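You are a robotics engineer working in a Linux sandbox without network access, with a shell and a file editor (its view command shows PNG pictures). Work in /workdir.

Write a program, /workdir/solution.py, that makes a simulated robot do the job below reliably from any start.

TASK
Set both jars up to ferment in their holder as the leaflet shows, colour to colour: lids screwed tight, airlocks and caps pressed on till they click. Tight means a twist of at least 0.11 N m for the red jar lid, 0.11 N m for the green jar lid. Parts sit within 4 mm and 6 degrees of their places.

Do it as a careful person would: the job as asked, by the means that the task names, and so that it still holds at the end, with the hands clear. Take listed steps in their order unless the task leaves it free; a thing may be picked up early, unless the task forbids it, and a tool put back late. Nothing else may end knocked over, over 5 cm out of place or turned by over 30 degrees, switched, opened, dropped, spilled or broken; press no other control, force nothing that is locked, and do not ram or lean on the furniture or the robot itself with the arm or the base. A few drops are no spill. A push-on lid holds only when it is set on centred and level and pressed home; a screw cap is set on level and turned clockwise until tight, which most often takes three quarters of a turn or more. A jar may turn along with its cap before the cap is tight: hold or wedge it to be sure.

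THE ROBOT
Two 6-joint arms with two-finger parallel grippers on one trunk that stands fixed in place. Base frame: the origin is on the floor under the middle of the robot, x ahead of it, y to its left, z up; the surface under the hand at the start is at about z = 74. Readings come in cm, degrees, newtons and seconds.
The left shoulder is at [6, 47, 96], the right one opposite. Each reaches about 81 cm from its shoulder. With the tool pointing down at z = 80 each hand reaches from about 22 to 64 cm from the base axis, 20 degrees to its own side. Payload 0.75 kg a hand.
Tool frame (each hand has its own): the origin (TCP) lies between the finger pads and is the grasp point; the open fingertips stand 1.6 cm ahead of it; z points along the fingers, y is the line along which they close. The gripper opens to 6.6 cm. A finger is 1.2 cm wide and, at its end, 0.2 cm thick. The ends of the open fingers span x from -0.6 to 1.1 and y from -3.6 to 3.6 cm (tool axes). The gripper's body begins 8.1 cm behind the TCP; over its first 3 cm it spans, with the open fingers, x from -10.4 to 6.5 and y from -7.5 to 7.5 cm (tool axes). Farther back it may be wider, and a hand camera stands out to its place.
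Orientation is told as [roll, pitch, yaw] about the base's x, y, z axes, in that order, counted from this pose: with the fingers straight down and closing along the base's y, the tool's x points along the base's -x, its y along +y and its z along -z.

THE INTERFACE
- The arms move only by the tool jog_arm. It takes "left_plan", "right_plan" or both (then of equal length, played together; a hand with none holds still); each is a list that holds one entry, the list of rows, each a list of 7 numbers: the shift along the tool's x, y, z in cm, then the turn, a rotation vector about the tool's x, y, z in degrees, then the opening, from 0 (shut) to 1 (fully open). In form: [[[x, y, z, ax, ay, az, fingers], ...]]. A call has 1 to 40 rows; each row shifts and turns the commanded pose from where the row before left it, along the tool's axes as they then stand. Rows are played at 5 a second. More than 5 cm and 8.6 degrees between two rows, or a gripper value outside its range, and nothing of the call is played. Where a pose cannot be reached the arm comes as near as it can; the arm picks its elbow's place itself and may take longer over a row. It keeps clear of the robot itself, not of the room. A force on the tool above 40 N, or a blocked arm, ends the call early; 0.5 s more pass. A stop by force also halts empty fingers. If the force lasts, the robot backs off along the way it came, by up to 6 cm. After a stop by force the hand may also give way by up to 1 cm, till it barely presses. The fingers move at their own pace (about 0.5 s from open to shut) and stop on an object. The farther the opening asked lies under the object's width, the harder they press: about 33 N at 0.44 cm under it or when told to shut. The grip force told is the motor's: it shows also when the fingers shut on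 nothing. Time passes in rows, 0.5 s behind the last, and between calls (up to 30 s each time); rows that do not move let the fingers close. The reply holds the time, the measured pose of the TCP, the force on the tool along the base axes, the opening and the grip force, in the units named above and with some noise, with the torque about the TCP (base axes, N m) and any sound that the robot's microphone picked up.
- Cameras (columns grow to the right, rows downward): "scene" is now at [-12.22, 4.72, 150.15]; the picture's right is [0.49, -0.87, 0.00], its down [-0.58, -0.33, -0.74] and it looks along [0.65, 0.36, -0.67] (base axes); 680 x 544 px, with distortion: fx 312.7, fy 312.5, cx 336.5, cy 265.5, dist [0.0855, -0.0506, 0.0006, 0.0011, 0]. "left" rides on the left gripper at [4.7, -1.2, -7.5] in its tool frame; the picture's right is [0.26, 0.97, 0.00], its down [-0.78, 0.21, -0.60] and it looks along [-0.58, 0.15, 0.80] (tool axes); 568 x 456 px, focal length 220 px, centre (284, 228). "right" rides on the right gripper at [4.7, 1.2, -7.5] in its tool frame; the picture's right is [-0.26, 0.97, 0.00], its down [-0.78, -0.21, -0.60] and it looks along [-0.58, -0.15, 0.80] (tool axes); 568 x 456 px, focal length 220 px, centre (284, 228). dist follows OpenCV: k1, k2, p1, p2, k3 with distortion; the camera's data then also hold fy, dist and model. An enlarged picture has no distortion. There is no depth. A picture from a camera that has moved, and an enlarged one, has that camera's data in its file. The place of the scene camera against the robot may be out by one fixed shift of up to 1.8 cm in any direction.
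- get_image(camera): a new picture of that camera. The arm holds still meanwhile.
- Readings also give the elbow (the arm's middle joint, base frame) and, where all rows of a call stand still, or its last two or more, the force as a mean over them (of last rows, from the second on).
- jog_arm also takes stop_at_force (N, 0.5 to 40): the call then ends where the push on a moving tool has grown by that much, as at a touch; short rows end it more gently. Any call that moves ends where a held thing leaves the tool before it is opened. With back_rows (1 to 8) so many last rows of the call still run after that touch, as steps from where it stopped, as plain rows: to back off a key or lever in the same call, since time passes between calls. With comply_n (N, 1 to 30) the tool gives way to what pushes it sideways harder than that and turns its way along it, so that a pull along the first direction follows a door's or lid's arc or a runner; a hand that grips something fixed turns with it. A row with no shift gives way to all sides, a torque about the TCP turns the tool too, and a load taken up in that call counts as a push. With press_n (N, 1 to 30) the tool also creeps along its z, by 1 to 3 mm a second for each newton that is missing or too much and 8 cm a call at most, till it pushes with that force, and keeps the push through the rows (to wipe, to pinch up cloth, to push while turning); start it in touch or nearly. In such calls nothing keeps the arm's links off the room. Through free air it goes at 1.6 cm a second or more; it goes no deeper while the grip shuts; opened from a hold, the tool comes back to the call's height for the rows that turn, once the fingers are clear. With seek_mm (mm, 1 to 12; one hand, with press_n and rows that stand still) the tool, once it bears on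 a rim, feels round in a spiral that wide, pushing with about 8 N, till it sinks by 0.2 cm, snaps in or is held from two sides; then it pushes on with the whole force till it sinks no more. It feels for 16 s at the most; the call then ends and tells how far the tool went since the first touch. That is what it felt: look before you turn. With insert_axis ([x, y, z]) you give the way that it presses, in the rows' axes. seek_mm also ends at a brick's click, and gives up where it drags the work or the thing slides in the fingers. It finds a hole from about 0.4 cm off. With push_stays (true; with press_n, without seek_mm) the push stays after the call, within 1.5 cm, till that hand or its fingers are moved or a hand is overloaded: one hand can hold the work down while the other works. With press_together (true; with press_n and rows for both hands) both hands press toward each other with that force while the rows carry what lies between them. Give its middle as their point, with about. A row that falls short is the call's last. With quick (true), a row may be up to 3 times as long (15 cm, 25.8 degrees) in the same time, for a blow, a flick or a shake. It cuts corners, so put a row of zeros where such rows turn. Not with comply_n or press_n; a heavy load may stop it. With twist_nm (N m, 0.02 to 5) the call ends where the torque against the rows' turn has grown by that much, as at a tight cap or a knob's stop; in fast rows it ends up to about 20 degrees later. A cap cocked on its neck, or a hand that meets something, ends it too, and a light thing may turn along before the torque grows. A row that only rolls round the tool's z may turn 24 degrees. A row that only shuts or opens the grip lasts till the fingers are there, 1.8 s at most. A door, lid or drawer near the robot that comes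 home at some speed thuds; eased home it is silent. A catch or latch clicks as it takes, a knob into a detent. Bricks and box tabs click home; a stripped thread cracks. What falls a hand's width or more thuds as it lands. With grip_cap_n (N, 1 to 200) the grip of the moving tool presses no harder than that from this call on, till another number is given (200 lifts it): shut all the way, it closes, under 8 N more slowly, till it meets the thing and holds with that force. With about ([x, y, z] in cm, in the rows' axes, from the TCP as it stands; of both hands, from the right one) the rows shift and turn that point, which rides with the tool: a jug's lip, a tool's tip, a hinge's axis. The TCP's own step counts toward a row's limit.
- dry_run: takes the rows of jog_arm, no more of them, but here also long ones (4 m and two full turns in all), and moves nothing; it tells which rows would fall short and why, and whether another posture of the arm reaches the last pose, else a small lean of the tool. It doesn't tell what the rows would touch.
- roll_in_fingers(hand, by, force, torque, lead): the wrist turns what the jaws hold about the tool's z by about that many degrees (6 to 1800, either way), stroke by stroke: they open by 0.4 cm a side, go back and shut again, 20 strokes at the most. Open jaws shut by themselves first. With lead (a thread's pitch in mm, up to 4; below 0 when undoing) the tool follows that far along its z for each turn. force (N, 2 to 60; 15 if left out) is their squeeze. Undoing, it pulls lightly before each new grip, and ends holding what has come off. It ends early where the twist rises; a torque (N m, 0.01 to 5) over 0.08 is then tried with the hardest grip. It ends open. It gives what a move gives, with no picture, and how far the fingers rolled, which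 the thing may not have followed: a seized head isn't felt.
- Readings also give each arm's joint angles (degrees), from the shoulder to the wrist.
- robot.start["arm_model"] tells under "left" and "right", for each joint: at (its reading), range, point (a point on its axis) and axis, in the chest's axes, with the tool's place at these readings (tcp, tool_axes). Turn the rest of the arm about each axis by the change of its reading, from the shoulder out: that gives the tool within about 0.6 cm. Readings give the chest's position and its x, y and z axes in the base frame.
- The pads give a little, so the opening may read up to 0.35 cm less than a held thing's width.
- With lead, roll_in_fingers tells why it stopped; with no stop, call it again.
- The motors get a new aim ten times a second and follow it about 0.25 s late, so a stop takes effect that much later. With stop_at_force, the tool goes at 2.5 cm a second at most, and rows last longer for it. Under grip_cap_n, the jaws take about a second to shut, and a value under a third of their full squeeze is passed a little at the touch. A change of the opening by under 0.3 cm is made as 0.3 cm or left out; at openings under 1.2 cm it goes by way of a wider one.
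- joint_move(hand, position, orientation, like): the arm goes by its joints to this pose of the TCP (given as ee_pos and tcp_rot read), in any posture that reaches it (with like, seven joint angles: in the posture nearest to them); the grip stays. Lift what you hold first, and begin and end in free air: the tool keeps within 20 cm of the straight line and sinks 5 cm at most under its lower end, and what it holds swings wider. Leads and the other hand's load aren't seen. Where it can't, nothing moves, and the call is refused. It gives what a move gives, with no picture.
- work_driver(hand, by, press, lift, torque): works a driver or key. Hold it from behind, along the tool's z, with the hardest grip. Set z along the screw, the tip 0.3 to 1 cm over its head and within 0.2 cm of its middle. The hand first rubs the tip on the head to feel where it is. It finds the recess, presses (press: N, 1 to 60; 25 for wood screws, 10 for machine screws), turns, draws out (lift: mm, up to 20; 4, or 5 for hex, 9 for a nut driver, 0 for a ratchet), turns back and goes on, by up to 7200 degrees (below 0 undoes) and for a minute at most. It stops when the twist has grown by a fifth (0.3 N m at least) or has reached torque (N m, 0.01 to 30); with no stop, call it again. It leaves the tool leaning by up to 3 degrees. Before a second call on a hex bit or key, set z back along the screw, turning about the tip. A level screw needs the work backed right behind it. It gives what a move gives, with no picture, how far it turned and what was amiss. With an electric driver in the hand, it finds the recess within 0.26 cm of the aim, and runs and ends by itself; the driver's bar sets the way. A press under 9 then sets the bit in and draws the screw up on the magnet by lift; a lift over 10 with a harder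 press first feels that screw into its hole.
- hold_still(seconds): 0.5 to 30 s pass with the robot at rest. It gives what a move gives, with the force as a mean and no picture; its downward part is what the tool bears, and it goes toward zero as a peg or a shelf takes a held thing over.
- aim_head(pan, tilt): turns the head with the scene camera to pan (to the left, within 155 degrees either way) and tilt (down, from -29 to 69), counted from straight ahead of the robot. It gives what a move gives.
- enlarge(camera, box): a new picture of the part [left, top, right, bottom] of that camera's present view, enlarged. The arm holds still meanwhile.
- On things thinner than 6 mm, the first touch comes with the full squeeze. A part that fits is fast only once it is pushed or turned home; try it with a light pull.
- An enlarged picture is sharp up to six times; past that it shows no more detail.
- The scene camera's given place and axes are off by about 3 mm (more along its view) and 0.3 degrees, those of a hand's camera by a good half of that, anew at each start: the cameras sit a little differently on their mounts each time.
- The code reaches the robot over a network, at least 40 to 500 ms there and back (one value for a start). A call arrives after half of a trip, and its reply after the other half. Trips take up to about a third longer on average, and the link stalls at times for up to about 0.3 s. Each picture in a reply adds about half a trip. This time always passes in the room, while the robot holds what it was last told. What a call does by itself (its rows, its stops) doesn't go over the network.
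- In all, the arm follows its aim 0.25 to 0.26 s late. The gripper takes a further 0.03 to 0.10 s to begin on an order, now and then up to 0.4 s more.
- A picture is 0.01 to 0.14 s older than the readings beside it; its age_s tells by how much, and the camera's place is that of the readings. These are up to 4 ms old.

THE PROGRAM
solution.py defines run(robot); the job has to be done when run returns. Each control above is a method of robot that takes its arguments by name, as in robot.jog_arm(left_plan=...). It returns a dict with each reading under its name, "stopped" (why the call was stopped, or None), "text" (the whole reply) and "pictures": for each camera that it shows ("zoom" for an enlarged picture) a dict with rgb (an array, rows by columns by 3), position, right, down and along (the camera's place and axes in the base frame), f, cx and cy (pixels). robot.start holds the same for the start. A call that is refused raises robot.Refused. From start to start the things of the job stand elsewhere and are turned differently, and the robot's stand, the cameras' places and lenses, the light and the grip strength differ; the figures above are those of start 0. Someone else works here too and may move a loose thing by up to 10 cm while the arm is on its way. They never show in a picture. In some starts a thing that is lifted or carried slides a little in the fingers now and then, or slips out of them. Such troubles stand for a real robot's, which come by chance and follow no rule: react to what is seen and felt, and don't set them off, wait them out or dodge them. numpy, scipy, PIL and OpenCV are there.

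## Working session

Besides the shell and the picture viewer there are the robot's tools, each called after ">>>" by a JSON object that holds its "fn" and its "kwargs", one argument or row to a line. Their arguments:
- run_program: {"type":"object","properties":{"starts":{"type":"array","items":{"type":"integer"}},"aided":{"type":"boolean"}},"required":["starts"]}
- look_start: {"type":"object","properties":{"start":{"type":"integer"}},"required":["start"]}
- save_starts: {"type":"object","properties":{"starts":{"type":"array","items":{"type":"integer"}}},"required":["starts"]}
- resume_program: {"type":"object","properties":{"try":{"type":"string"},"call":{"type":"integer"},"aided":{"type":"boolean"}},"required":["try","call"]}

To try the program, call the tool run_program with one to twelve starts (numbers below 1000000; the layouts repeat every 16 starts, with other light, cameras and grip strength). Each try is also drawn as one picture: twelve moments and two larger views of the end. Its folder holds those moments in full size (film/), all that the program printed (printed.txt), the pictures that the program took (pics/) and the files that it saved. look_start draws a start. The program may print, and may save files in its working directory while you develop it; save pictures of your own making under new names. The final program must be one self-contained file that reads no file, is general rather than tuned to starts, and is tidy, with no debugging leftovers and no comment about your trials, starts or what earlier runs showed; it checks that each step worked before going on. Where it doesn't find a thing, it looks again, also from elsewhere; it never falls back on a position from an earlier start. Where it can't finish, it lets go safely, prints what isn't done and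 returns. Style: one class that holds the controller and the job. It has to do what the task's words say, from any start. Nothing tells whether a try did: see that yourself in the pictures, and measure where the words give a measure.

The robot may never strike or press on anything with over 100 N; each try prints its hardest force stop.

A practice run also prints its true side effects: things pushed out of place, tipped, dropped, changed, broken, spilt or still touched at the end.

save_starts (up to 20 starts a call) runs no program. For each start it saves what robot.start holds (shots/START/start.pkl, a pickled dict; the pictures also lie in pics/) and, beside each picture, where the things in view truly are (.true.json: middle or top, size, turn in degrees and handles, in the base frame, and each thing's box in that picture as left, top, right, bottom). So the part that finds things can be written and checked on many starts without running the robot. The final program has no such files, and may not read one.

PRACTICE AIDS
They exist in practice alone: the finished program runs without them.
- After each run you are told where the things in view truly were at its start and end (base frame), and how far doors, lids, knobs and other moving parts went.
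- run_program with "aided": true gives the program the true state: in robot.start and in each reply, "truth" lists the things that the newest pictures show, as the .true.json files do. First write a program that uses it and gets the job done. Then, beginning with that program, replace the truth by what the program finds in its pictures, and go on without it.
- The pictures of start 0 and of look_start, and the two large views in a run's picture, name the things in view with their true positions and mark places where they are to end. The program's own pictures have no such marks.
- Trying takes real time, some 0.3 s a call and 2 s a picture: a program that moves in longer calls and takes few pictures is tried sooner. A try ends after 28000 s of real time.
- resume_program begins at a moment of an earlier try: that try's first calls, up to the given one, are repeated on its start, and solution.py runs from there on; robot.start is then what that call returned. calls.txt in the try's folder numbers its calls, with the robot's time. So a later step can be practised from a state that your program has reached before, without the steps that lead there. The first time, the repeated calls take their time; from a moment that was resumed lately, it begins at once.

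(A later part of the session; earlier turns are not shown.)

>>> {"fn": "run_program", "kwargs": {
  "starts": [109,112,113,114,115,116,117,118,119,120,121,122],
  "aided": false
}}

```text
start 109: the program ran to its end; ended at 1277 s after 694 calls; force stops 0; side effects: none; picture: runs/049_start109/film.png
truly, at the start (base frame, cm): jar holder middle [51.1, 7.7, 75.5], turned -87.0 degrees; beet jar middle [59.5, 27.9, 79.7], turned -83.0 degrees; glass weight middle [48.7, 26.1, 75.4], turned -82.0 degrees; airlock float middle [63.5, 18.0, 75.6], turned -171.0 degrees; bean jar middle [62.9, 41.5, 79.7], turned 157.0 degrees; glass weight middle [33.9, 40.0, 75.4], turned -34.0 degrees; airlock float middle [38.5, 0.3, 75.6], turned 106.0 degrees; red jar lid middle [36.7, 24.0, 75.4], turned 59.0 degrees; red airlock middle [49.5, -9.1, 75.6], turned 70.0 degrees; red airlock cap middle [38.6, -9.3, 74.6], turned -180.0 degrees; green jar lid middle [49.1, 38.8, 75.4], turned 23.0 degrees; green airlock middle [51.8, -24.4, 75.6], turned -54.0 degrees; green airlock cap middle [37.6, -19.1, 74.6], turned 143.0 degrees; drying block middle [58.0, -12.5, 75.0], turned -90.0 degrees; leaflet middle [78.2, 10.2, 87.3], turned -93.0 degrees; square slider middle [46.0, 51.5, 75.5], turned -96.0 degrees
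truly, at the end (base frame, cm): jar holder middle [50.9, 7.9, 75.5], turned -87.0 degrees; beet jar middle [50.6, 13.4, 80.5], turned 77.0 degrees; glass weight middle [51.0, 2.3, 84.4], turned 108.0 degrees; airlock float middle [50.9, 2.4, 90.8], turned -161.0 degrees; bean jar middle [51.1, 2.4, 80.5], turned 10.0 degrees; glass weight middle [50.6, 13.3, 84.4], turned 34.0 degrees; airlock float middle [50.6, 13.4, 90.8], turned 125.0 degrees; red jar lid middle [50.6, 13.4, 86.5], turned -15.0 degrees; red airlock middle [50.6, 13.4, 89.8], turned 172.0 degrees; red airlock cap middle [50.6, 13.4, 93.1], turned -157.0 degrees; green jar lid middle [51.1, 2.4, 86.5], turned -9.0 degrees; green airlock middle [51.1, 2.4, 89.8], turned 144.0 degrees; green airlock cap middle [51.1, 2.4, 93.1], turned 139.0 degrees; lock peg middle [36.5, 61.0, 76.1], turned -90.0 degrees; hub nut middle [36.5, 53.0, 74.8], turned 0.0 degrees; square slider middle [46.0, 51.5, 75.5], turned -96.0 degrees
Both jars are set up.

start 112: the program ran to its end; ended at 1297 s after 707 calls; force stops 0; side effects: none; picture: runs/049_start112/film.png
truly, at the start (base frame, cm): jar holder middle [44.5, 27.3, 75.5], turned -4.0 degrees; beet jar middle [51.8, 39.1, 79.7], turned -13.0 degrees; glass weight middle [32.9, 43.2, 75.4], turned 143.0 degrees; airlock float middle [38.7, 13.2, 75.6], turned 77.0 degrees; bean jar middle [56.4, 54.3, 79.7], turned 40.0 degrees; glass weight middle [40.5, 46.8, 75.4], turned 112.0 degrees; airlock float middle [49.3, 4.3, 75.6], turned -167.0 degrees; red jar lid middle [51.3, 11.2, 75.4], turned -27.0 degrees; red airlock middle [42.4, -5.7, 75.6], turned -78.0 degrees; red airlock cap middle [28.0, 31.7, 74.6], turned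 139.0 degrees; green jar lid middle [46.5, 55.3, 75.4], turned 165.0 degrees; green airlock middle [26.2, 18.7, 75.6], turned 67.0 degrees; green airlock cap middle [30.4, 5.5, 74.6], turned 119.0 degrees; drying block middle [40.1, 2.3, 75.0], turned -71.0 degrees; square slider middle [41.0, 66.5, 75.5], turned -96.0 degrees; leaflet middle [71.0, 26.3, 87.3], turned -98.0 degrees
truly, at the end (base frame, cm): jar holder middle [44.4, 27.4, 75.5], turned -4.0 degrees; beet jar middle [38.9, 27.9, 80.5], turned -145.0 degrees; glass weight middle [38.7, 27.9, 84.4], turned -96.0 degrees; airlock float middle [38.8, 27.9, 90.8], turned 52.0 degrees; bean jar middle [49.8, 27.1, 80.5], turned -106.0 degrees; glass weight middle [49.7, 27.0, 84.4], turned -85.0 degrees; airlock float middle [49.8, 27.1, 90.8], turned -144.0 degrees; red jar lid middle [38.9, 27.9, 86.5], turned 31.0 degrees; red airlock middle [38.9, 27.9, 89.8], turned 132.0 degrees; red airlock cap middle [38.9, 27.9, 93.1], turned -138.0 degrees; green jar lid middle [49.8, 27.1, 86.5], turned 149.0 degrees; green airlock middle [49.8, 27.1, 89.8], turned 126.0 degrees; green airlock cap middle [49.8, 27.1, 93.1], turned -150.0 degrees; hub nut middle [31.5, 68.0, 74.8], turned 0.0 degrees; square slider middle [41.0, 66.5, 75.5], turned -96.0 degrees; lock peg middle [31.5, 76.0, 76.1], turned -90.0 degrees
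Trouble: the red jar slid in the fingers
Trouble: the red jar is not where it seemed to be
Both jars are set up.

start 113: the program ran to its end; ended at 1736 s after 851 calls; force stops 0; side effects: ferment jar1 broken; spilled 82 ml or g; something was spilt; picture: runs/049_start113/film.png
truly, at the start (base frame, cm): jar holder middle [55.6, 6.2, 75.5], turned 3.0 degrees; beet jar middle [60.5, 46.4, 79.7], turned -37.0 degrees; glass weight middle [64.1, 33.9, 75.4], turned 110.0 degrees; airlock float middle [53.7, 15.5, 75.6], turned 106.0 degrees; bean jar middle [43.4, 38.8, 79.7], turned 8.0 degrees; glass weight middle [45.1, 16.3, 75.4], turned 154.0 degrees; airlock float middle [40.1, -16.4, 75.6], turned -61.0 degrees; red jar lid middle [45.2, 27.7, 75.4], turned 169.0 degrees; red airlock middle [34.2, 14.7, 75.6], turned 159.0 degrees; red airlock cap middle [56.0, -16.4, 74.6], turned -140.0 degrees; green jar lid middle [62.1, 22.2, 75.4], turned -3.0 degrees; green airlock middle [56.8, -4.6, 75.6], turned -96.0 degrees; green airlock cap middle [47.5, -6.9, 74.6], turned -36.0 degrees; drying block middle [63.0, -7.5, 75.0], turned -90.0 degrees
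truly, at the end (base frame, cm): jar holder middle [55.0, 5.9, 75.5], turned -1.0 degrees; beet jar middle [49.5, 5.9, 80.5], turned 171.0 degrees; glass weight middle [49.4, 5.9, 84.4], turned -18.0 degrees; airlock float middle [49.2, 5.9, 90.8], turned 111.0 degrees; bean jar middle [729.6, 1491.5, -6000.0], turned -127.0 degrees; glass weight middle [45.1, 16.3, 75.4], turned 154.0 degrees; airlock float middle [40.1, -16.4, 75.6], turned -61.0 degrees; red jar lid middle [49.5, 5.9, 86.5], turned -109.0 degrees; red airlock middle [49.5, 5.9, 89.8], turned 121.0 degrees; red airlock cap middle [49.5, 5.9, 93.1], turned -88.0 degrees; green jar lid middle [62.1, 22.2, 75.4], turned -3.0 degrees; green airlock middle [56.8, -4.6, 75.6], turned -96.0 degrees; green airlock cap middle [47.5, -6.9, 74.6], turned -36.0 degrees; hub nut middle [41.5, 58.0, 74.8], turned 0.0 degrees; lock peg middle [41.5, 66.0, 76.1], turned -90.0 degrees; square slider middle [51.0, 56.5, 75.5], turned -96.0 degrees
Trouble: the left arm was stopped: stopped in row 6 (left hand): the held thing left the tool; the commanded pose is now the measured one
Trouble: the green jar is not where it seemed to be
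Trouble: the green jar is not where it seemed to be
Trouble: the green jar is not where it seemed to be
Trouble: the green jar is not where it seemed to be
Trouble: the green jar is not where it seemed to be
Trouble: the green jar is not where it seemed to be
Trouble: the green jar is not where it seemed to be
Trouble: the weight is not where it was
Not done: jar (green), weight (green), lid (green), airlock (green), float (green), cap (green)

start 114: the program ran to its end; ended at 1230 s after 705 calls; force stops 0; side effects: none; picture: runs/049_start114/film.png
truly, at the start (base frame, cm): jar holder middle [50.3, 7.4, 75.5], turned -110.0 degrees; beet jar middle [35.9, 1.2, 79.7], turned -162.0 degrees; glass weight middle [37.5, 36.4, 75.4], turned 26.0 degrees; airlock float middle [38.2, 18.2, 75.6], turned 65.0 degrees; bean jar middle [33.6, 25.7, 79.7], turned 151.0 degrees; glass weight middle [57.6, 27.4, 75.4], turned 23.0 degrees; airlock float middle [28.5, -20.8, 75.6], turned -147.0 degrees; red jar lid middle [45.9, 28.5, 75.4], turned 69.0 degrees; red airlock middle [60.9, -19.1, 75.6], turned -115.0 degrees; red airlock cap middle [39.0, -9.0, 74.6], turned -103.0 degrees; green jar lid middle [28.8, 16.0, 75.4], turned 165.0 degrees; green airlock middle [46.5, -11.9, 75.6], turned 79.0 degrees; green airlock cap middle [26.7, 3.7, 74.6], turned 54.0 degrees; drying block middle [53.0, -17.5, 75.0], turned -90.0 degrees; hub nut middle [31.5, 48.0, 74.8], turned 0.0 degrees; square slider middle [41.0, 46.5, 75.5], turned -96.0 degrees
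truly, at the end (base frame, cm): jar holder middle [49.9, 7.4, 75.5], turned -112.0 degrees; beet jar middle [51.9, 12.5, 80.5], turned 135.0 degrees; glass weight middle [51.8, 12.5, 84.4], turned -175.0 degrees; airlock float middle [47.9, 2.3, 90.8], turned 128.0 degrees; bean jar middle [47.8, 2.3, 80.5], turned 85.0 degrees; glass weight middle [47.7, 2.4, 84.4], turned -85.0 degrees; red jar lid middle [51.9, 12.5, 86.5], turned -162.0 degrees; red airlock middle [51.9, 12.5, 89.8], turned 126.0 degrees; red airlock cap middle [51.9, 12.5, 93.1], turned -79.0 degrees; green jar lid middle [47.8, 2.3, 86.5], turned -52.0 degrees; green airlock middle [47.8, 2.3, 89.8], turned 147.0 degrees; green airlock cap middle [47.8, 2.3, 93.1], turned 122.0 degrees; lock peg middle [31.5, 56.0, 76.1], turned -90.0 degrees; hub nut middle [31.5, 48.0, 74.8], turned 0.0 degrees; square slider middle [41.0, 54.5, 75.5], turned -86.0 degrees; square slider middle [41.0, 46.5, 75.5], turned -96.0 degrees
Both jars are set up.

start 115: the program ran to its end; ended at 1341 s after 663 calls; force stops 0; side effects: none; picture: runs/049_start115/film.png
truly, at the start (base frame, cm): jar holder middle [46.3, 7.7, 75.5], turned 155.0 degrees; beet jar middle [53.0, 26.8, 79.7], turned 33.0 degrees; glass weight middle [24.3, 24.0, 75.4], turned -150.0 degrees; airlock float middle [33.8, -14.7, 75.6], turned -175.0 degrees; bean jar middle [69.8, 39.4, 79.7], turned -128.0 degrees; glass weight middle [43.2, 24.0, 75.4], turned 113.0 degrees; airlock float middle [46.5, -12.7, 75.6], turned 167.0 degrees; red jar lid middle [33.9, 23.3, 75.4], turned 134.0 degrees; red airlock middle [44.0, -18.5, 75.6], turned 166.0 degrees; red airlock cap middle [27.7, 0.4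, 74.6], turned -36.0 degrees; green jar lid middle [35.5, 38.9, 75.4], turned 33.0 degrees; green airlock middle [33.1, -20.8, 75.6], turned 142.0 degrees; green airlock cap middle [38.7, -6.0, 74.6], turned 46.0 degrees; drying block middle [53.0, -12.5, 75.0], turned -90.0 degrees; leaflet middle [70.5, 2.6, 87.3], turned -89.0 degrees
truly, at the end (base frame, cm): jar holder middle [46.2, 7.8, 75.5], turned 154.0 degrees; beet jar middle [51.1, 5.5, 80.5], turned -108.0 degrees; glass weight middle [41.1, 10.1, 84.4], turned -178.0 degrees; airlock float middle [51.0, 5.4, 90.8], turned -150.0 degrees; bean jar middle [41.2, 10.1, 80.5], turned 85.0 degrees; glass weight middle [51.0, 5.4, 84.4], turned -48.0 degrees; airlock float middle [41.2, 10.1, 90.8], turned -163.0 degrees; red jar lid middle [51.1, 5.5, 86.5], turned -71.0 degrees; red airlock middle [51.1, 5.5, 89.8], turned 93.0 degrees; red airlock cap middle [51.1, 5.5, 93.1], turned 29.0 degrees; green jar lid middle [41.2, 10.1, 86.5], turned 162.0 degrees; green airlock middle [41.2, 10.1, 89.8], turned 151.0 degrees; green airlock cap middle [41.2, 10.1, 93.1], turned 58.0 degrees; lock peg middle [31.5, 61.0, 76.1], turned -90.0 degrees; hub nut middle [31.5, 53.0, 74.8], turned 0.0 degrees; square slider middle [41.0, 51.5, 75.5], turned -96.0 degrees
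Both jars are set up.

start 116: the program ran to its end; ended at 1264 s after 674 calls; force stops 0; side effects: none; picture: runs/049_start116/film.png
truly, at the start (base frame, cm): jar holder middle [50.9, 6.3, 75.5], turned -74.0 degrees; beet jar middle [38.2, 6.8, 79.7], turned 83.0 degrees; glass weight middle [29.4, 38.5, 75.4], turned -151.0 degrees; airlock float middle [26.9, 18.7, 75.6], turned 32.0 degrees; bean jar middle [55.4, 36.2, 79.7], turned 138.0 degrees; glass weight middle [37.4, 15.2, 75.4], turned -15.0 degrees; airlock float middle [33.5, -26.0, 75.6], turned 170.0 degrees; red jar lid middle [27.7, 6.1, 75.4], turned -130.0 degrees; red airlock middle [44.0, -3.4, 75.6], turned -85.0 degrees; red airlock cap middle [27.1, -4.4, 74.6], turned -97.0 degrees; green jar lid middle [43.2, 32.2, 75.4], turned -118.0 degrees; green airlock middle [35.6, -12.7, 75.6], turned 27.0 degrees; green airlock cap middle [44.8, -9.6, 74.6], turned 47.0 degrees; drying block middle [53.0, -17.5, 75.0], turned -90.0 degrees
truly, at the end (base frame, cm): jar holder middle [50.8, 6.5, 75.5], turned -74.0 degrees; beet jar middle [49.2, 11.9, 80.5], turned -6.0 degrees; glass weight middle [49.2, 11.8, 84.4], turned -175.0 degrees; airlock float middle [52.2, 1.3, 90.8], turned 139.0 degrees; bean jar middle [52.2, 1.2, 80.5], turned -144.0 degrees; glass weight middle [52.2, 1.3, 84.4], turned 136.0 degrees; airlock float middle [49.2, 11.9, 90.8], turned -70.0 degrees; red jar lid middle [49.2, 11.9, 86.5], turned 13.0 degrees; red airlock middle [49.2, 11.9, 89.8], turned 73.0 degrees; red airlock cap middle [49.2, 11.9, 93.1], turned -53.0 degrees; green jar lid middle [52.2, 1.2, 86.5], turned -142.0 degrees; green airlock middle [52.2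, 1.2, 89.8], turned 157.0 degrees; green airlock cap middle [52.2, 1.2, 93.1], turned 58.0 degrees; lock peg middle [31.5, 56.0, 76.1], turned -90.0 degrees; hub nut middle [31.5, 48.0, 74.8], turned 0.0 degrees; square slider middle [41.0, 54.5, 75.5], turned -86.0 degrees
Both jars are set up.

start 117: the program ran to its end; ended at 1339 s after 649 calls; force stops 0; side effects: none; picture: runs/049_start117/film.png
truly, at the start (base frame, cm): jar holder middle [35.3, 17.0, 75.5], turned -7.0 degrees; beet jar middle [53.3, 27.2, 79.7], turned 179.0 degrees; glass weight middle [52.4, 13.9, 75.4], turned 3.0 degrees; airlock float middle [51.8, 8.3, 75.6], turned -146.0 degrees; bean jar middle [53.1, 45.5, 79.7], turned -140.0 degrees; glass weight middle [42.8, 29.2, 75.4], turned 43.0 degrees; airlock float middle [56.6, 2.4, 75.6], turned -66.0 degrees; red jar lid middle [33.6, 30.7, 75.4], turned 143.0 degrees; red airlock middle [40.8, -12.2, 75.6], turned -74.0 degrees; red airlock cap middle [33.3, 0.0, 74.6], turned -44.0 degrees; green jar lid middle [33.6, 45.6, 75.4], turned 73.0 degrees; green airlock middle [57.5, -6.5, 75.6], turned -102.0 degrees; green airlock cap middle [34.6, -12.2, 74.6], turned -85.0 degrees; drying block middle [53.0, -7.5, 75.0], turned -90.0 degrees; square slider middle [41.0, 56.5, 75.5], turned -96.0 degrees; leaflet middle [73.0, 12.7, 87.3], turned -86.0 degrees
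truly, at the end (base frame, cm): jar holder middle [35.2, 17.0, 75.5], turned -7.0 degrees; beet jar middle [29.8, 17.8, 80.5], turned -178.0 degrees; glass weight middle [40.5, 16.5, 84.4], turned -45.0 degrees; airlock float middle [40.5, 16.5, 90.8], turned -91.0 degrees; bean jar middle [40.6, 16.4, 80.5], turned 107.0 degrees; glass weight middle [29.7, 17.8, 84.4], turned 95.0 degrees; airlock float middle [29.8, 17.8, 90.8], turned -75.0 degrees; red jar lid middle [29.8, 17.8, 86.5], turned 97.0 degrees; red airlock middle [29.8, 17.8, 89.8], turned 99.0 degrees; red airlock cap middle [29.8, 17.8, 93.1], turned -21.0 degrees; green jar lid middle [40.6, 16.4, 86.5], turned -165.0 degrees; green airlock middle [40.6, 16.4, 89.8], turned 95.0 degrees; green airlock cap middle [40.6, 16.4, 93.1], turned -61.0 degrees; hub nut middle [31.5, 58.0, 74.8], turned 0.0 degrees; lock peg middle [31.5, 66.0, 76.1], turned -90.0 degrees; square slider middle [41.0, 56.5, 75.5], turned -96.0 degrees
Both jars are set up.

start 118: the program ran to its end; ended at 1397 s after 760 calls; force stops 0; side effects: none; picture: runs/049_start118/film.png
truly, at the start (base frame, cm): jar holder middle [45.6, 7.6, 75.5], turned 96.0 degrees; beet jar middle [41.9, 29.3, 79.7], turned -156.0 degrees; glass weight middle [29.2, 1.8, 75.4], turned -146.0 degrees; airlock float middle [33.6, 21.6, 75.6], turned -173.0 degrees; bean jar middle [55.9, 40.7, 79.7], turned 161.0 degrees; glass weight middle [41.3, 41.7, 75.4], turned -45.0 degrees; airlock float middle [35.0, -16.2, 75.6], turned -97.0 degrees; red jar lid middle [28.4, 29.6, 75.4], turned -167.0 degrees; red airlock middle [24.9, 19.7, 75.6], turned -63.0 degrees; red airlock cap middle [27.4, -8.8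, 74.6], turned -89.0 degrees; green jar lid middle [27.9, 42.9, 75.4], turned 113.0 degrees; green airlock middle [22.9, -20.5, 75.6], turned 67.0 degrees; green airlock cap middle [26.4, 9.3, 74.6], turned -47.0 degrees; drying block middle [48.0, -12.5, 75.0], turned -90.0 degrees
truly, at the end (base frame, cm): jar holder middle [45.5, 7.7, 75.5], turned 96.0 degrees; beet jar middle [46.0, 2.3, 80.5], turned 113.0 degrees; glass weight middle [45.9, 2.3, 84.4], turned 144.0 degrees; airlock float middle [46.1, 2.4, 90.8], turned -125.0 degrees; bean jar middle [44.9, 13.2, 80.5], turned 32.0 degrees; glass weight middle [44.9, 13.0, 84.4], turned -120.0 degrees; airlock float middle [44.9, 13.2, 90.8], turned -72.0 degrees; red jar lid middle [46.0, 2.3, 86.5], turned -8.0 degrees; red airlock middle [46.0, 2.3, 89.8], turned 147.0 degrees; red airlock cap middle [46.0, 2.3, 93.1], turned -39.0 degrees; green jar lid middle [44.9, 13.2, 86.5], turned -111.0 degrees; green airlock middle [44.9, 13.2, 89.8], turned 120.0 degrees; green airlock cap middle [44.9, 13.2, 93.1], turned 32.0 degrees; lock peg middle [26.5, 61.0, 76.1], turned -90.0 degrees; hub nut middle [26.5, 53.0, 74.8], turned 0.0 degrees; square slider middle [36.0, 51.5, 75.5], turned -96.0 degrees
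Both jars are set up.

start 119: the program ran to its end; ended at 1306 s after 687 calls; force stops 0; side effects: none; picture: runs/049_start119/film.png
truly, at the start (base frame, cm): jar holder middle [51.6, 16.8, 75.5], turned -169.0 degrees; beet jar middle [49.0, 31.8, 79.7], turned 171.0 degrees; glass weight middle [58.2, 30.9, 75.4], turned -4.0 degrees; airlock float middle [46.0, -5.9, 75.6], turned -87.0 degrees; bean jar middle [57.9, 44.5, 79.7], turned 29.0 degrees; glass weight middle [47.0, 41.6, 75.4], turned -146.0 degrees; airlock float middle [50.2, -12.6, 75.6], turned -169.0 degrees; red jar lid middle [38.7, 51.9, 75.4], turned 55.0 degrees; red airlock middle [37.0, 30.3, 75.6], turned -10.0 degrees; red airlock cap middle [33.8, -12.6, 74.6], turned -8.0 degrees; green jar lid middle [34.3, 38.8, 75.4], turned -39.0 degrees; green airlock middle [64.4, -8.4, 75.6], turned 74.0 degrees; green airlock cap middle [33.4, 10.8, 74.6], turned 14.0 degrees; drying block middle [58.0, -2.5, 75.0], turned -90.0 degrees
truly, at the end (base frame, cm): jar holder middle [51.6, 16.9, 75.5], turned -169.0 degrees; beet jar middle [56.9, 18.0, 80.5], turned 43.0 degrees; glass weight middle [56.8, 17.9, 84.4], turned -94.0 degrees; airlock float middle [56.9, 17.9, 90.8], turned -65.0 degrees; bean jar middle [46.2, 16.0, 80.5], turned -117.0 degrees; red jar lid middle [56.9, 18.0, 86.5], turned 23.0 degrees; red airlock middle [56.9, 18.0, 89.8], turned 132.0 degrees; red airlock cap middle [56.9, 18.0, 93.1], turned 27.0 degrees; green jar lid middle [46.2, 16.0, 86.5], turned -75.0 degrees; green airlock middle [46.2, 16.0, 89.8], turned 95.0 degrees; green airlock cap middle [46.2, 16.0, 93.1], turned -13.0 degrees; hub nut middle [36.5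, 63.0, 74.8], turned 0.0 degrees; lock peg middle [36.5, 71.0, 76.1], turned -90.0 degrees; square slider middle [46.0, 61.5, 75.5], turned -96.0 degrees; square slider middle [46.0, 69.5, 75.5], turned -86.0 degrees
Trouble: the weight is not between the fingers
Both jars are set up.

start 120: the program ran to its end; ended at 1402 s after 757 calls; force stops 0; side effects: none; picture: runs/049_start120/film.png
truly, at the start (base frame, cm): jar holder middle [52.7, 12.7, 75.5], turned 102.0 degrees; beet jar middle [57.0, 29.9, 79.7], turned 93.0 degrees; glass weight middle [46.6, 35.7, 75.4], turned 86.0 degrees; airlock float middle [55.9, -25.4, 75.6], turned -110.0 degrees; bean jar middle [38.8, 10.7, 79.7], turned -105.0 degrees; glass weight middle [47.9, 43.0, 75.4], turned -51.0 degrees; airlock float middle [37.0, -22.8, 75.6], turned 109.0 degrees; red jar lid middle [39.1, 21.9, 75.4], turned 134.0 degrees; red airlock middle [58.5, -3.3, 75.6], turned -18.0 degrees; red airlock cap middle [44.5, -3.3, 74.6], turned -63.0 degrees; green jar lid middle [34.7, 34.8, 75.4], turned -51.0 degrees; green airlock middle [40.1, -17.5, 75.6], turned -2.0 degrees; green airlock cap middle [36.7, -4.4, 74.6], turned 10.0 degrees; drying block middle [58.0, -12.5, 75.0], turned -90.0 degrees
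truly, at the end (base frame, cm): jar holder middle [52.6, 12.8, 75.5], turned 102.0 degrees; beet jar middle [53.7, 7.4, 80.5], turned -35.0 degrees; glass weight middle [51.2, 18.2, 84.4], turned -140.0 degrees; bean jar middle [51.4, 18.2, 80.5], turned 13.0 degrees; glass weight middle [53.6, 7.4, 84.4], turned -124.0 degrees; airlock float middle [51.4, 18.2, 90.8], turned 104.0 degrees; red jar lid middle [53.7, 7.4, 86.5], turned -99.0 degrees; red airlock middle [53.7, 7.4, 89.8], turned -174.0 degrees; red airlock cap middle [53.7, 7.4, 93.1], turned -51.0 degrees; green jar lid middle [51.4, 18.2, 86.5], turned -70.0 degrees; green airlock middle [51.4, 18.2, 89.8], turned 100.0 degrees; green airlock cap middle [51.4, 18.2, 93.1], turned 39.0 degrees; lock peg middle [36.5, 61.0, 76.1], turned -90.0 degrees; hub nut middle [36.5, 53.0, 74.8], turned 0.0 degrees; square slider middle [46.0, 51.5, 75.5], turned -96.0 degrees; square slider middle [46.0, 59.5, 75.5], turned -86.0 degrees
Trouble: the weight is not where it was
Both jars are set up.

start 121: the program ran to its end; ended at 1470 s after 877 calls; force stops 0; side effects: none; picture: runs/049_start121/film.png
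truly, at the start (base frame, cm): jar holder middle [58.4, 13.6, 75.5], turned -1.0 degrees; beet jar middle [42.0, 22.9, 79.7], turned 91.0 degrees; glass weight middle [43.4, -3.7, 75.4], turned 10.0 degrees; airlock float middle [55.7, -23.3, 75.6], turned -86.0 degrees; bean jar middle [60.2, 36.1, 79.7], turned 138.0 degrees; glass weight middle [49.9, 32.5, 75.4], turned -154.0 degrees; airlock float middle [39.4, -14.1, 75.6], turned 87.0 degrees; red jar lid middle [56.0, 24.2, 75.4], turned -103.0 degrees; red airlock middle [64.0, -3.1, 75.6], turned -24.0 degrees; red airlock cap middle [49.0, -10.5, 74.6], turned 43.0 degrees; green jar lid middle [39.7, 34.5, 75.4], turned 151.0 degrees; green airlock middle [49.8, -22.7, 75.6], turned 76.0 degrees; green airlock cap middle [40.8, -25.4, 74.6], turned 159.0 degrees; drying block middle [63.0, -17.5, 75.0], turned -90.0 degrees
truly, at the end (base frame, cm): jar holder middle [58.3, 13.8, 75.5], turned -2.0 degrees; beet jar middle [52.7, 13.9, 80.5], turned -55.0 degrees; glass weight middle [63.7, 13.6, 84.4], turned -103.0 degrees; bean jar middle [63.7, 13.7, 80.5], turned -30.0 degrees; glass weight middle [52.6, 13.8, 84.4], turned 35.0 degrees; airlock float middle [63.9, 13.7, 90.8], turned 119.0 degrees; red jar lid middle [52.7, 13.9, 86.5], turned -40.0 degrees; red airlock middle [52.7, 13.9, 89.8], turned 164.0 degrees; red airlock cap middle [52.7, 13.9, 93.1], turned 69.0 degrees; green jar lid middle [63.7, 13.7, 86.5], turned 90.0 degrees; green airlock middle [63.7, 13.7, 89.8], turned 114.0 degrees; green airlock cap middle [63.7, 13.7, 93.1], turned 176.0 degrees; lock peg middle [41.5, 56.0, 76.1], turned -90.0 degrees; hub nut middle [41.5, 48.0, 74.8], turned 0.0 degrees; pop lid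 middle [42.0, 67.5, 75.5], turned 0.0 degrees; square slider middle [51.0, 54.5, 75.5], turned -86.0 degrees
Trouble: the green cap is not where it was
Both jars are set up.

start 122: the program ran to its end; ended at 1384 s after 805 calls; force stops 0; side effects: none; picture: runs/049_start122/film.png
truly, at the start (base frame, cm): jar holder middle [44.1, 8.1, 75.5], turned -98.0 degrees; beet jar middle [37.0, 38.3, 79.7], turned -177.0 degrees; glass weight middle [29.4, 24.4, 75.4], turned 85.0 degrees; airlock float middle [29.9, 2.4, 75.6], turned -82.0 degrees; bean jar middle [59.5, 40.1, 79.7], turned -156.0 degrees; glass weight middle [25.9, 42.7, 75.4], turned -22.0 degrees; airlock float middle [33.7, -13.4, 75.6], turned 140.0 degrees; red jar lid middle [48.3, 26.9, 75.4], turned 146.0 degrees; red airlock middle [54.2, -14.5, 75.6], turned 165.0 degrees; red airlock cap middle [25.4, -14.7, 74.6], turned 122.0 degrees; green jar lid middle [30.0, 14.4, 75.4], turned 90.0 degrees; green airlock middle [47.0, -21.1, 75.6], turned 139.0 degrees; green airlock cap middle [63.4, -16.8, 74.6], turned 94.0 degrees; drying block middle [48.0, -12.5, 75.0], turned -90.0 degrees; leaflet middle [65.9, 10.0, 87.3], turned -90.0 degrees
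truly, at the end (base frame, cm): jar holder middle [43.9, 8.2, 75.5], turned -98.0 degrees; beet jar middle [44.6, 13.7, 80.5], turned -7.0 degrees; glass weight middle [43.0, 2.9, 84.4], turned -108.0 degrees; airlock float middle [43.2, 2.9, 90.8], turned -98.0 degrees; bean jar middle [43.1, 2.8, 80.5], turned 59.0 degrees; glass weight middle [44.6, 13.7, 84.4], turned -75.0 degrees; airlock float middle [44.6, 13.7, 90.8], turned 162.0 degrees; red jar lid middle [44.6, 13.7, 86.5], turned 159.0 degrees; red airlock middle [44.6, 13.7, 89.8], turned 170.0 degrees; red airlock cap middle [44.6, 13.7, 93.1], turned -165.0 degrees; green jar lid middle [43.1, 2.8, 86.5], turned -135.0 degrees; green airlock middle [43.1, 2.8, 89.8], turned 145.0 degrees; green airlock cap middle [43.1, 2.8, 93.1], turned 55.0 degrees; lock peg middle [26.5, 61.0, 76.1], turned -90.0 degrees; hub nut middle [26.5, 53.0, 74.8], turned 0.0 degrees; square slider middle [36.0, 51.5, 75.5], turned -96.0 degrees
Both jars are set up.
```

```bash
cd /workdir; ls; ls runs | tail -20; wc -l dev/src/*
```

```text
dev
pics
runs
shots
solution.py
start0
trace.txt
047_start84
047_start85
048_start84
048_start86
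048_start87
048_start88
048_start89
048_start93
049_start109
049_start112
049_start113
049_start114
049_start115
049_start116
049_start117
049_start118
049_start119
049_start120
049_start121
049_start122
  116 dev/src/a_geometry.py
  345 dev/src/b_vision.py
  245 dev/src/c_survey.py
  400 dev/src/d_plan.py
   83 dev/src/e_calib.py
  721 dev/src/f_job.py
 1910 total
```

```bash
cd /workdir/runs/049_start113; ls; cat printed.txt | head -80; head -c 6000 trace.txt
```

```text
calls.txt
film
film.png
log.pkl
pics
printed.txt
solution.py
trace.txt
Trouble: the left arm was stopped: stopped in row 6 (left hand): the held thing left the tool; the commanded pose is now the measured one
Trouble: the green jar is not where it seemed to be
Trouble: the green jar is not where it seemed to be
Trouble: the green jar is not where it seemed to be
Trouble: the green jar is not where it seemed to be
Trouble: the green jar is not where it seemed to be
Trouble: the green jar is not where it seemed to be
Trouble: the green jar is not where it seemed to be
Trouble: the weight is not where it was
Not done: jar (green), weight (green), lid (green), airlock (green), float (green), cap (green)
[2] t2 cpu0 survey
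   [12] jar red q0.84 [59.68 45.93 79.73] 0 0
   [12] jar green q0.85 [42.59 38.33 79.73] 0 0
   [12] lid red q0.95 [44.33 27.2  75.44] 0 0
   [12] lid green q0.94 [61.11 21.62 75.45] 0 0
   [12] airlock red q0.94 [33.23 14.18 75.65] 90 0
   [12] airlock green q0.89 [55.97 -5.23 75.65] 90 0
   [12] weight None q0.94 [63.24 33.34 75.44] 0 0
   [12] weight None q0.93 [44.23 15.81 75.44] 0 0
   [12] cap red q0.97 [ 55.   -17.02  74.65] 0 0
   [12] cap green q0.94 [46.55 -7.52 74.64] 0 0
   [12] float None q0.84 [ 39.14 -16.96  75.58] 0 0
   [12] float None q0.81 [52.79 14.98 75.58] 0 0
   [12] loose ['red jar', 'green jar', 'red lid', 'green lid', 'red airlock', 'green airlock', 'weight', 'weight', 'red cap', 'green cap', 'float', 'float']
[12] t15 cpu7 calibrate right
   [15] fit holderx7 q0.83 shift [0.09 1.37 0.08] turn [ 1.2 -1.2  2.1]
   [18] fit holderx4 q0.88 shift [ 0.08  0.19 -0.02] turn [-0.1 -0.1 -0.1]
   [21] fit holderx7 q0.87 shift [ 0.07  0.03 -0.07] turn [-0.4  0.  -0.2]
   [24] fit holderx7 q0.91 shift [-0.03  0.05  0.09] turn [-0.2  0.1 -0.1]
   [27] fit holderx6 q0.83 shift [-0.08 -0.01  0.14] turn [-0.   0.1  0. ]
   [30] fit holderx6 q0.75 shift [-0.16  0.12  0.03] turn [-0.1 -0.2 -0. ]
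   [33] fit holderx5 q0.90 shift [-0.06  0.01  0.11] turn [-0.2  0.  -0. ]
   [36] fit airlockx4 q0.87 shift [ 0.11 -0.   -0.12] turn [ 0.  -0.   0.2]
   errors [-0.47 -0.1   0.12 -1.35  2.04 -0.1  -0.21 -0.72  0.17  0.07 -0.1  -0.03 -0.03 -0.02  0.01] gains [1.04 1.03 1.  ] bias [-0.    0.01 -0.11  0.05 -0.14 -0.05 -0.01 -0.    0.01  0.29  0.06 -0.09]
[37] t80 cpu12 calibrate left
   [40] fit holderx7 q0.87 shift [ 0.69  0.15 -0.14] turn [-1.8 -0.8  1.6]
   [44] fit jarx2 q0.75 shift [ 0.21 -0.2   0.13] turn [-0.3  0.7  0.5]
   [47] fit holderx4 q0.86 shift [ 0.05 -0.19 -0.13] turn [ 0.8 -0.1  0.5]
   [50] fit holderx6 q0.87 shift [-0.03 -0.08 -0.11] turn [ 0.3 -0.1 -0. ]
   [53] fit airlockx5 q0.93 shift [-0.11 -0.07 -0.12] turn [-0.1 -0.4  0.2]
   [56] fit airlockx5 q0.92 shift [-0.11  0.11 -0.13] turn [-0.2 -0.3 -0.1]
   [59] fit holderx8 q0.85 shift [-0.33 -0.06 -0.13] turn [ 0.3 -0.6  0.2]
   [62] fit holderx7 q0.91 shift [-0.19  0.03 -0.16] turn [ 0.1 -0.5  0. ]
   errors [ 0.25 -0.29 -0.04  1.34  0.4  -3.78 -0.83 -0.37 -0.2  -0.1  -0.12  0.01  0.23  0.12  0.03] gains [1.01 1.   1.07] bias [-0.07  0.04  0.02 -0.02  0.02  0.32 -0.04  0.02 -0.11 -0.16  0.   -0.13]
[62] t137 cpu16 clear_ahead
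   [62] red lid later costs 0.0
   [62] green lid later costs 0.5
   [62] green airlock later costs 2.3
   [62] weight later costs 0.0
   [62] red cap later costs 0.1
   [62] green cap later costs 0.1
   [62] float later costs 0.5
[62] t137 cpu20 install jar green
   [62] tilt 40 cost 5.0
[62] t137 cpu21 pick jar 
   [66] fit jarx1 q0.72 shift [-0.02 -0.26 -0.02] turn [ 0. -0.  0.]
   [68] grasp error [ 0.05  0.11 -0.05] force [1.2, 0.1, 2.3]
   [69] width 5.81
   [72] fit jarx1 q0.66 shift [ 0.09 -0.04  0.01] turn [ 0.3 -0.5  0. ]
   [72] fit jarx1 q0.65 shift [ 0.08 -0.05  0.  ] turn [ 0.4 -0.6 -0. ]
   [72] fit jarx1 q0.64 shift [ 0.07 -0.06  0.99] turn [ 0.4 -0.6 -0. ]
   [72] fit jarx1 q0.57 shift [-0.18 -0.66  0.27] turn [ 2.8 -1.  -0. ]
   [72] fit jarx1 q0.56 shift [-0.21 -0.7   1.26] turn [ 2.9 -1.2  0. ]
   [73] ['stopped in row 6 (left hand): the held thing left the tool; the commanded pose is now the measured one']
   [74] ['heard: crash']
   [74] TROUBLE the left arm was stopped: stopped in row 6 (left hand): the held thing left the tool; the commanded pose is now the measured one 
[74] t164 cpu22 free_hands
[76] t167 cpu22 survey
   [85] jar green q0.32 [ 19.82 -10.91  79.74] 0 0
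   [85] lid red q0.95 [49.16 23.01 75.44] 0 1
   [85] loose ['red jar', 'green lid', 'red airlock', 'green airlock', 'weight', 'weight', 'red cap', 'green cap', 'float', 'float', 'red lid']
[85] t176 cpu27 install jar green
[87] t189 cpu28 check
   [89] fit jarx1 q0.17 shift [-0.03  0.13 -0.36] turn [-1.3  0.3  0. ]
[89] t190 cpu28 scout jar green
   [98] fit jarx1 q0.50 shift [ 0.05 -0.05  0.01] turn [-0.  -0.  -0.1]
   [101] fit jarx1 q0.52 shift [-0.23 -0.34  0.01] turn [ 0.  -0.  -3.7]
   [107] fit jarx1 q0.42 shift [ 0.18 -0.13  0.05] turn [0. 0. 0.]
   [110] fit jarx1 q0.29 shift [-0.06 -0.02 -0.01] turn [ 0. -0. -1.]
   [117] fit jarx1 q0.69 shift [ 0.04 -0.03  0.01] turn [-0.   0.  -0.5]
[117] t276 cpu42 inspect jar
   [126] fit jarx1 q0.25 shift [2.96 0.56 0.06] turn [-0. -0. -0.]
   [126] fit jarx1 q0.17 shift [0.72 2.08 0.01] turn [ 0. -0.  0.]
   [126] fit jarx1 q0.16 shift [ 0.76 -0.64 -0.06] turn [-0. -0. -0.]
   [126] fit jarx1 q0.23 shift [0.43 1.08 0.1 ] turn [-0.  -0.  -0.2]
   [126] fit jarx1 q0.22 shift [-0.07  2.02  0.25] turn [ 0.   0.  -0.1]
   [126] fit jarx1 q0.34 shift [-3.84 -0.11 -0.04] turn [ 0.   0.  -0.1]
   [126] fit jarx1 q0.19 shift [ 0.31  0.29 -0.03] turn [-0.   0.  -4.7]
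   [126] fit jarx1 q0.16 shift [-0.02 -0.04  0.02] turn [-0.  0. -0.]
   [126] fit jarx1 q0.25 shift [-2.78 -0.23  0.03] turn [  0.    0.  -19.7]
   [126] fit jarx1 q0.14 shift [-0.15 -0.62 -0.02] turn [ 0.  -0.   4.3]
   [126] fit jarx1 q0.18 shift [ 0.46 -0.92  0.04] turn [-0.   0.   1.2]
   [126] fit jarx1 q0.12 shift [ 0.07 -0.01 -0.  ] turn [-0.  0.  0.]
   [126] fit jarx1 q0.17 shift [-0.1   0.35 -0.03] turn [0.  0.  2.2]
   [126] fit jarx1 q0.15 shift [-1.2   0.81 -0.03] turn [0. 0. 0.]
   [126] fit jarx1 q0.19 shift [ 0.75 -0.35 -0.03] turn [ 0.  -0.  -0.2]
   [126] fit jarx1 q0.15 shift [-0.06  0.    0.  ] turn [-0.  -0.   0.1]
   [126] fit jarx1 q0.12 shift [-0.33 -0.98  0.03] turn [0.  0.  2.7]
   [126] fit jarx1 q0.20 shift [1.5  0.42 0.06] turn [ 0.   0.  13.7]
   [126] fit jarx1 q0.28 shift [0.58 1.09 0.04] turn [ 0.  -0.  29.9]
   [126] fit jarx1 q0.12 shift [-0.03  0.26  0.  ] turn [ 0.   0.  -0.1]
   [126] fit jarx1 q0.26 shift [2.35 0.11 0.03] turn [ 0.   0.  -5.8]
   [126] fit jarx1 q0.30 shift [1.02 1.1  0.01] turn [-0.  -0.  -0.2]
   [126] fit jarx1 q0.17 shift [-
```

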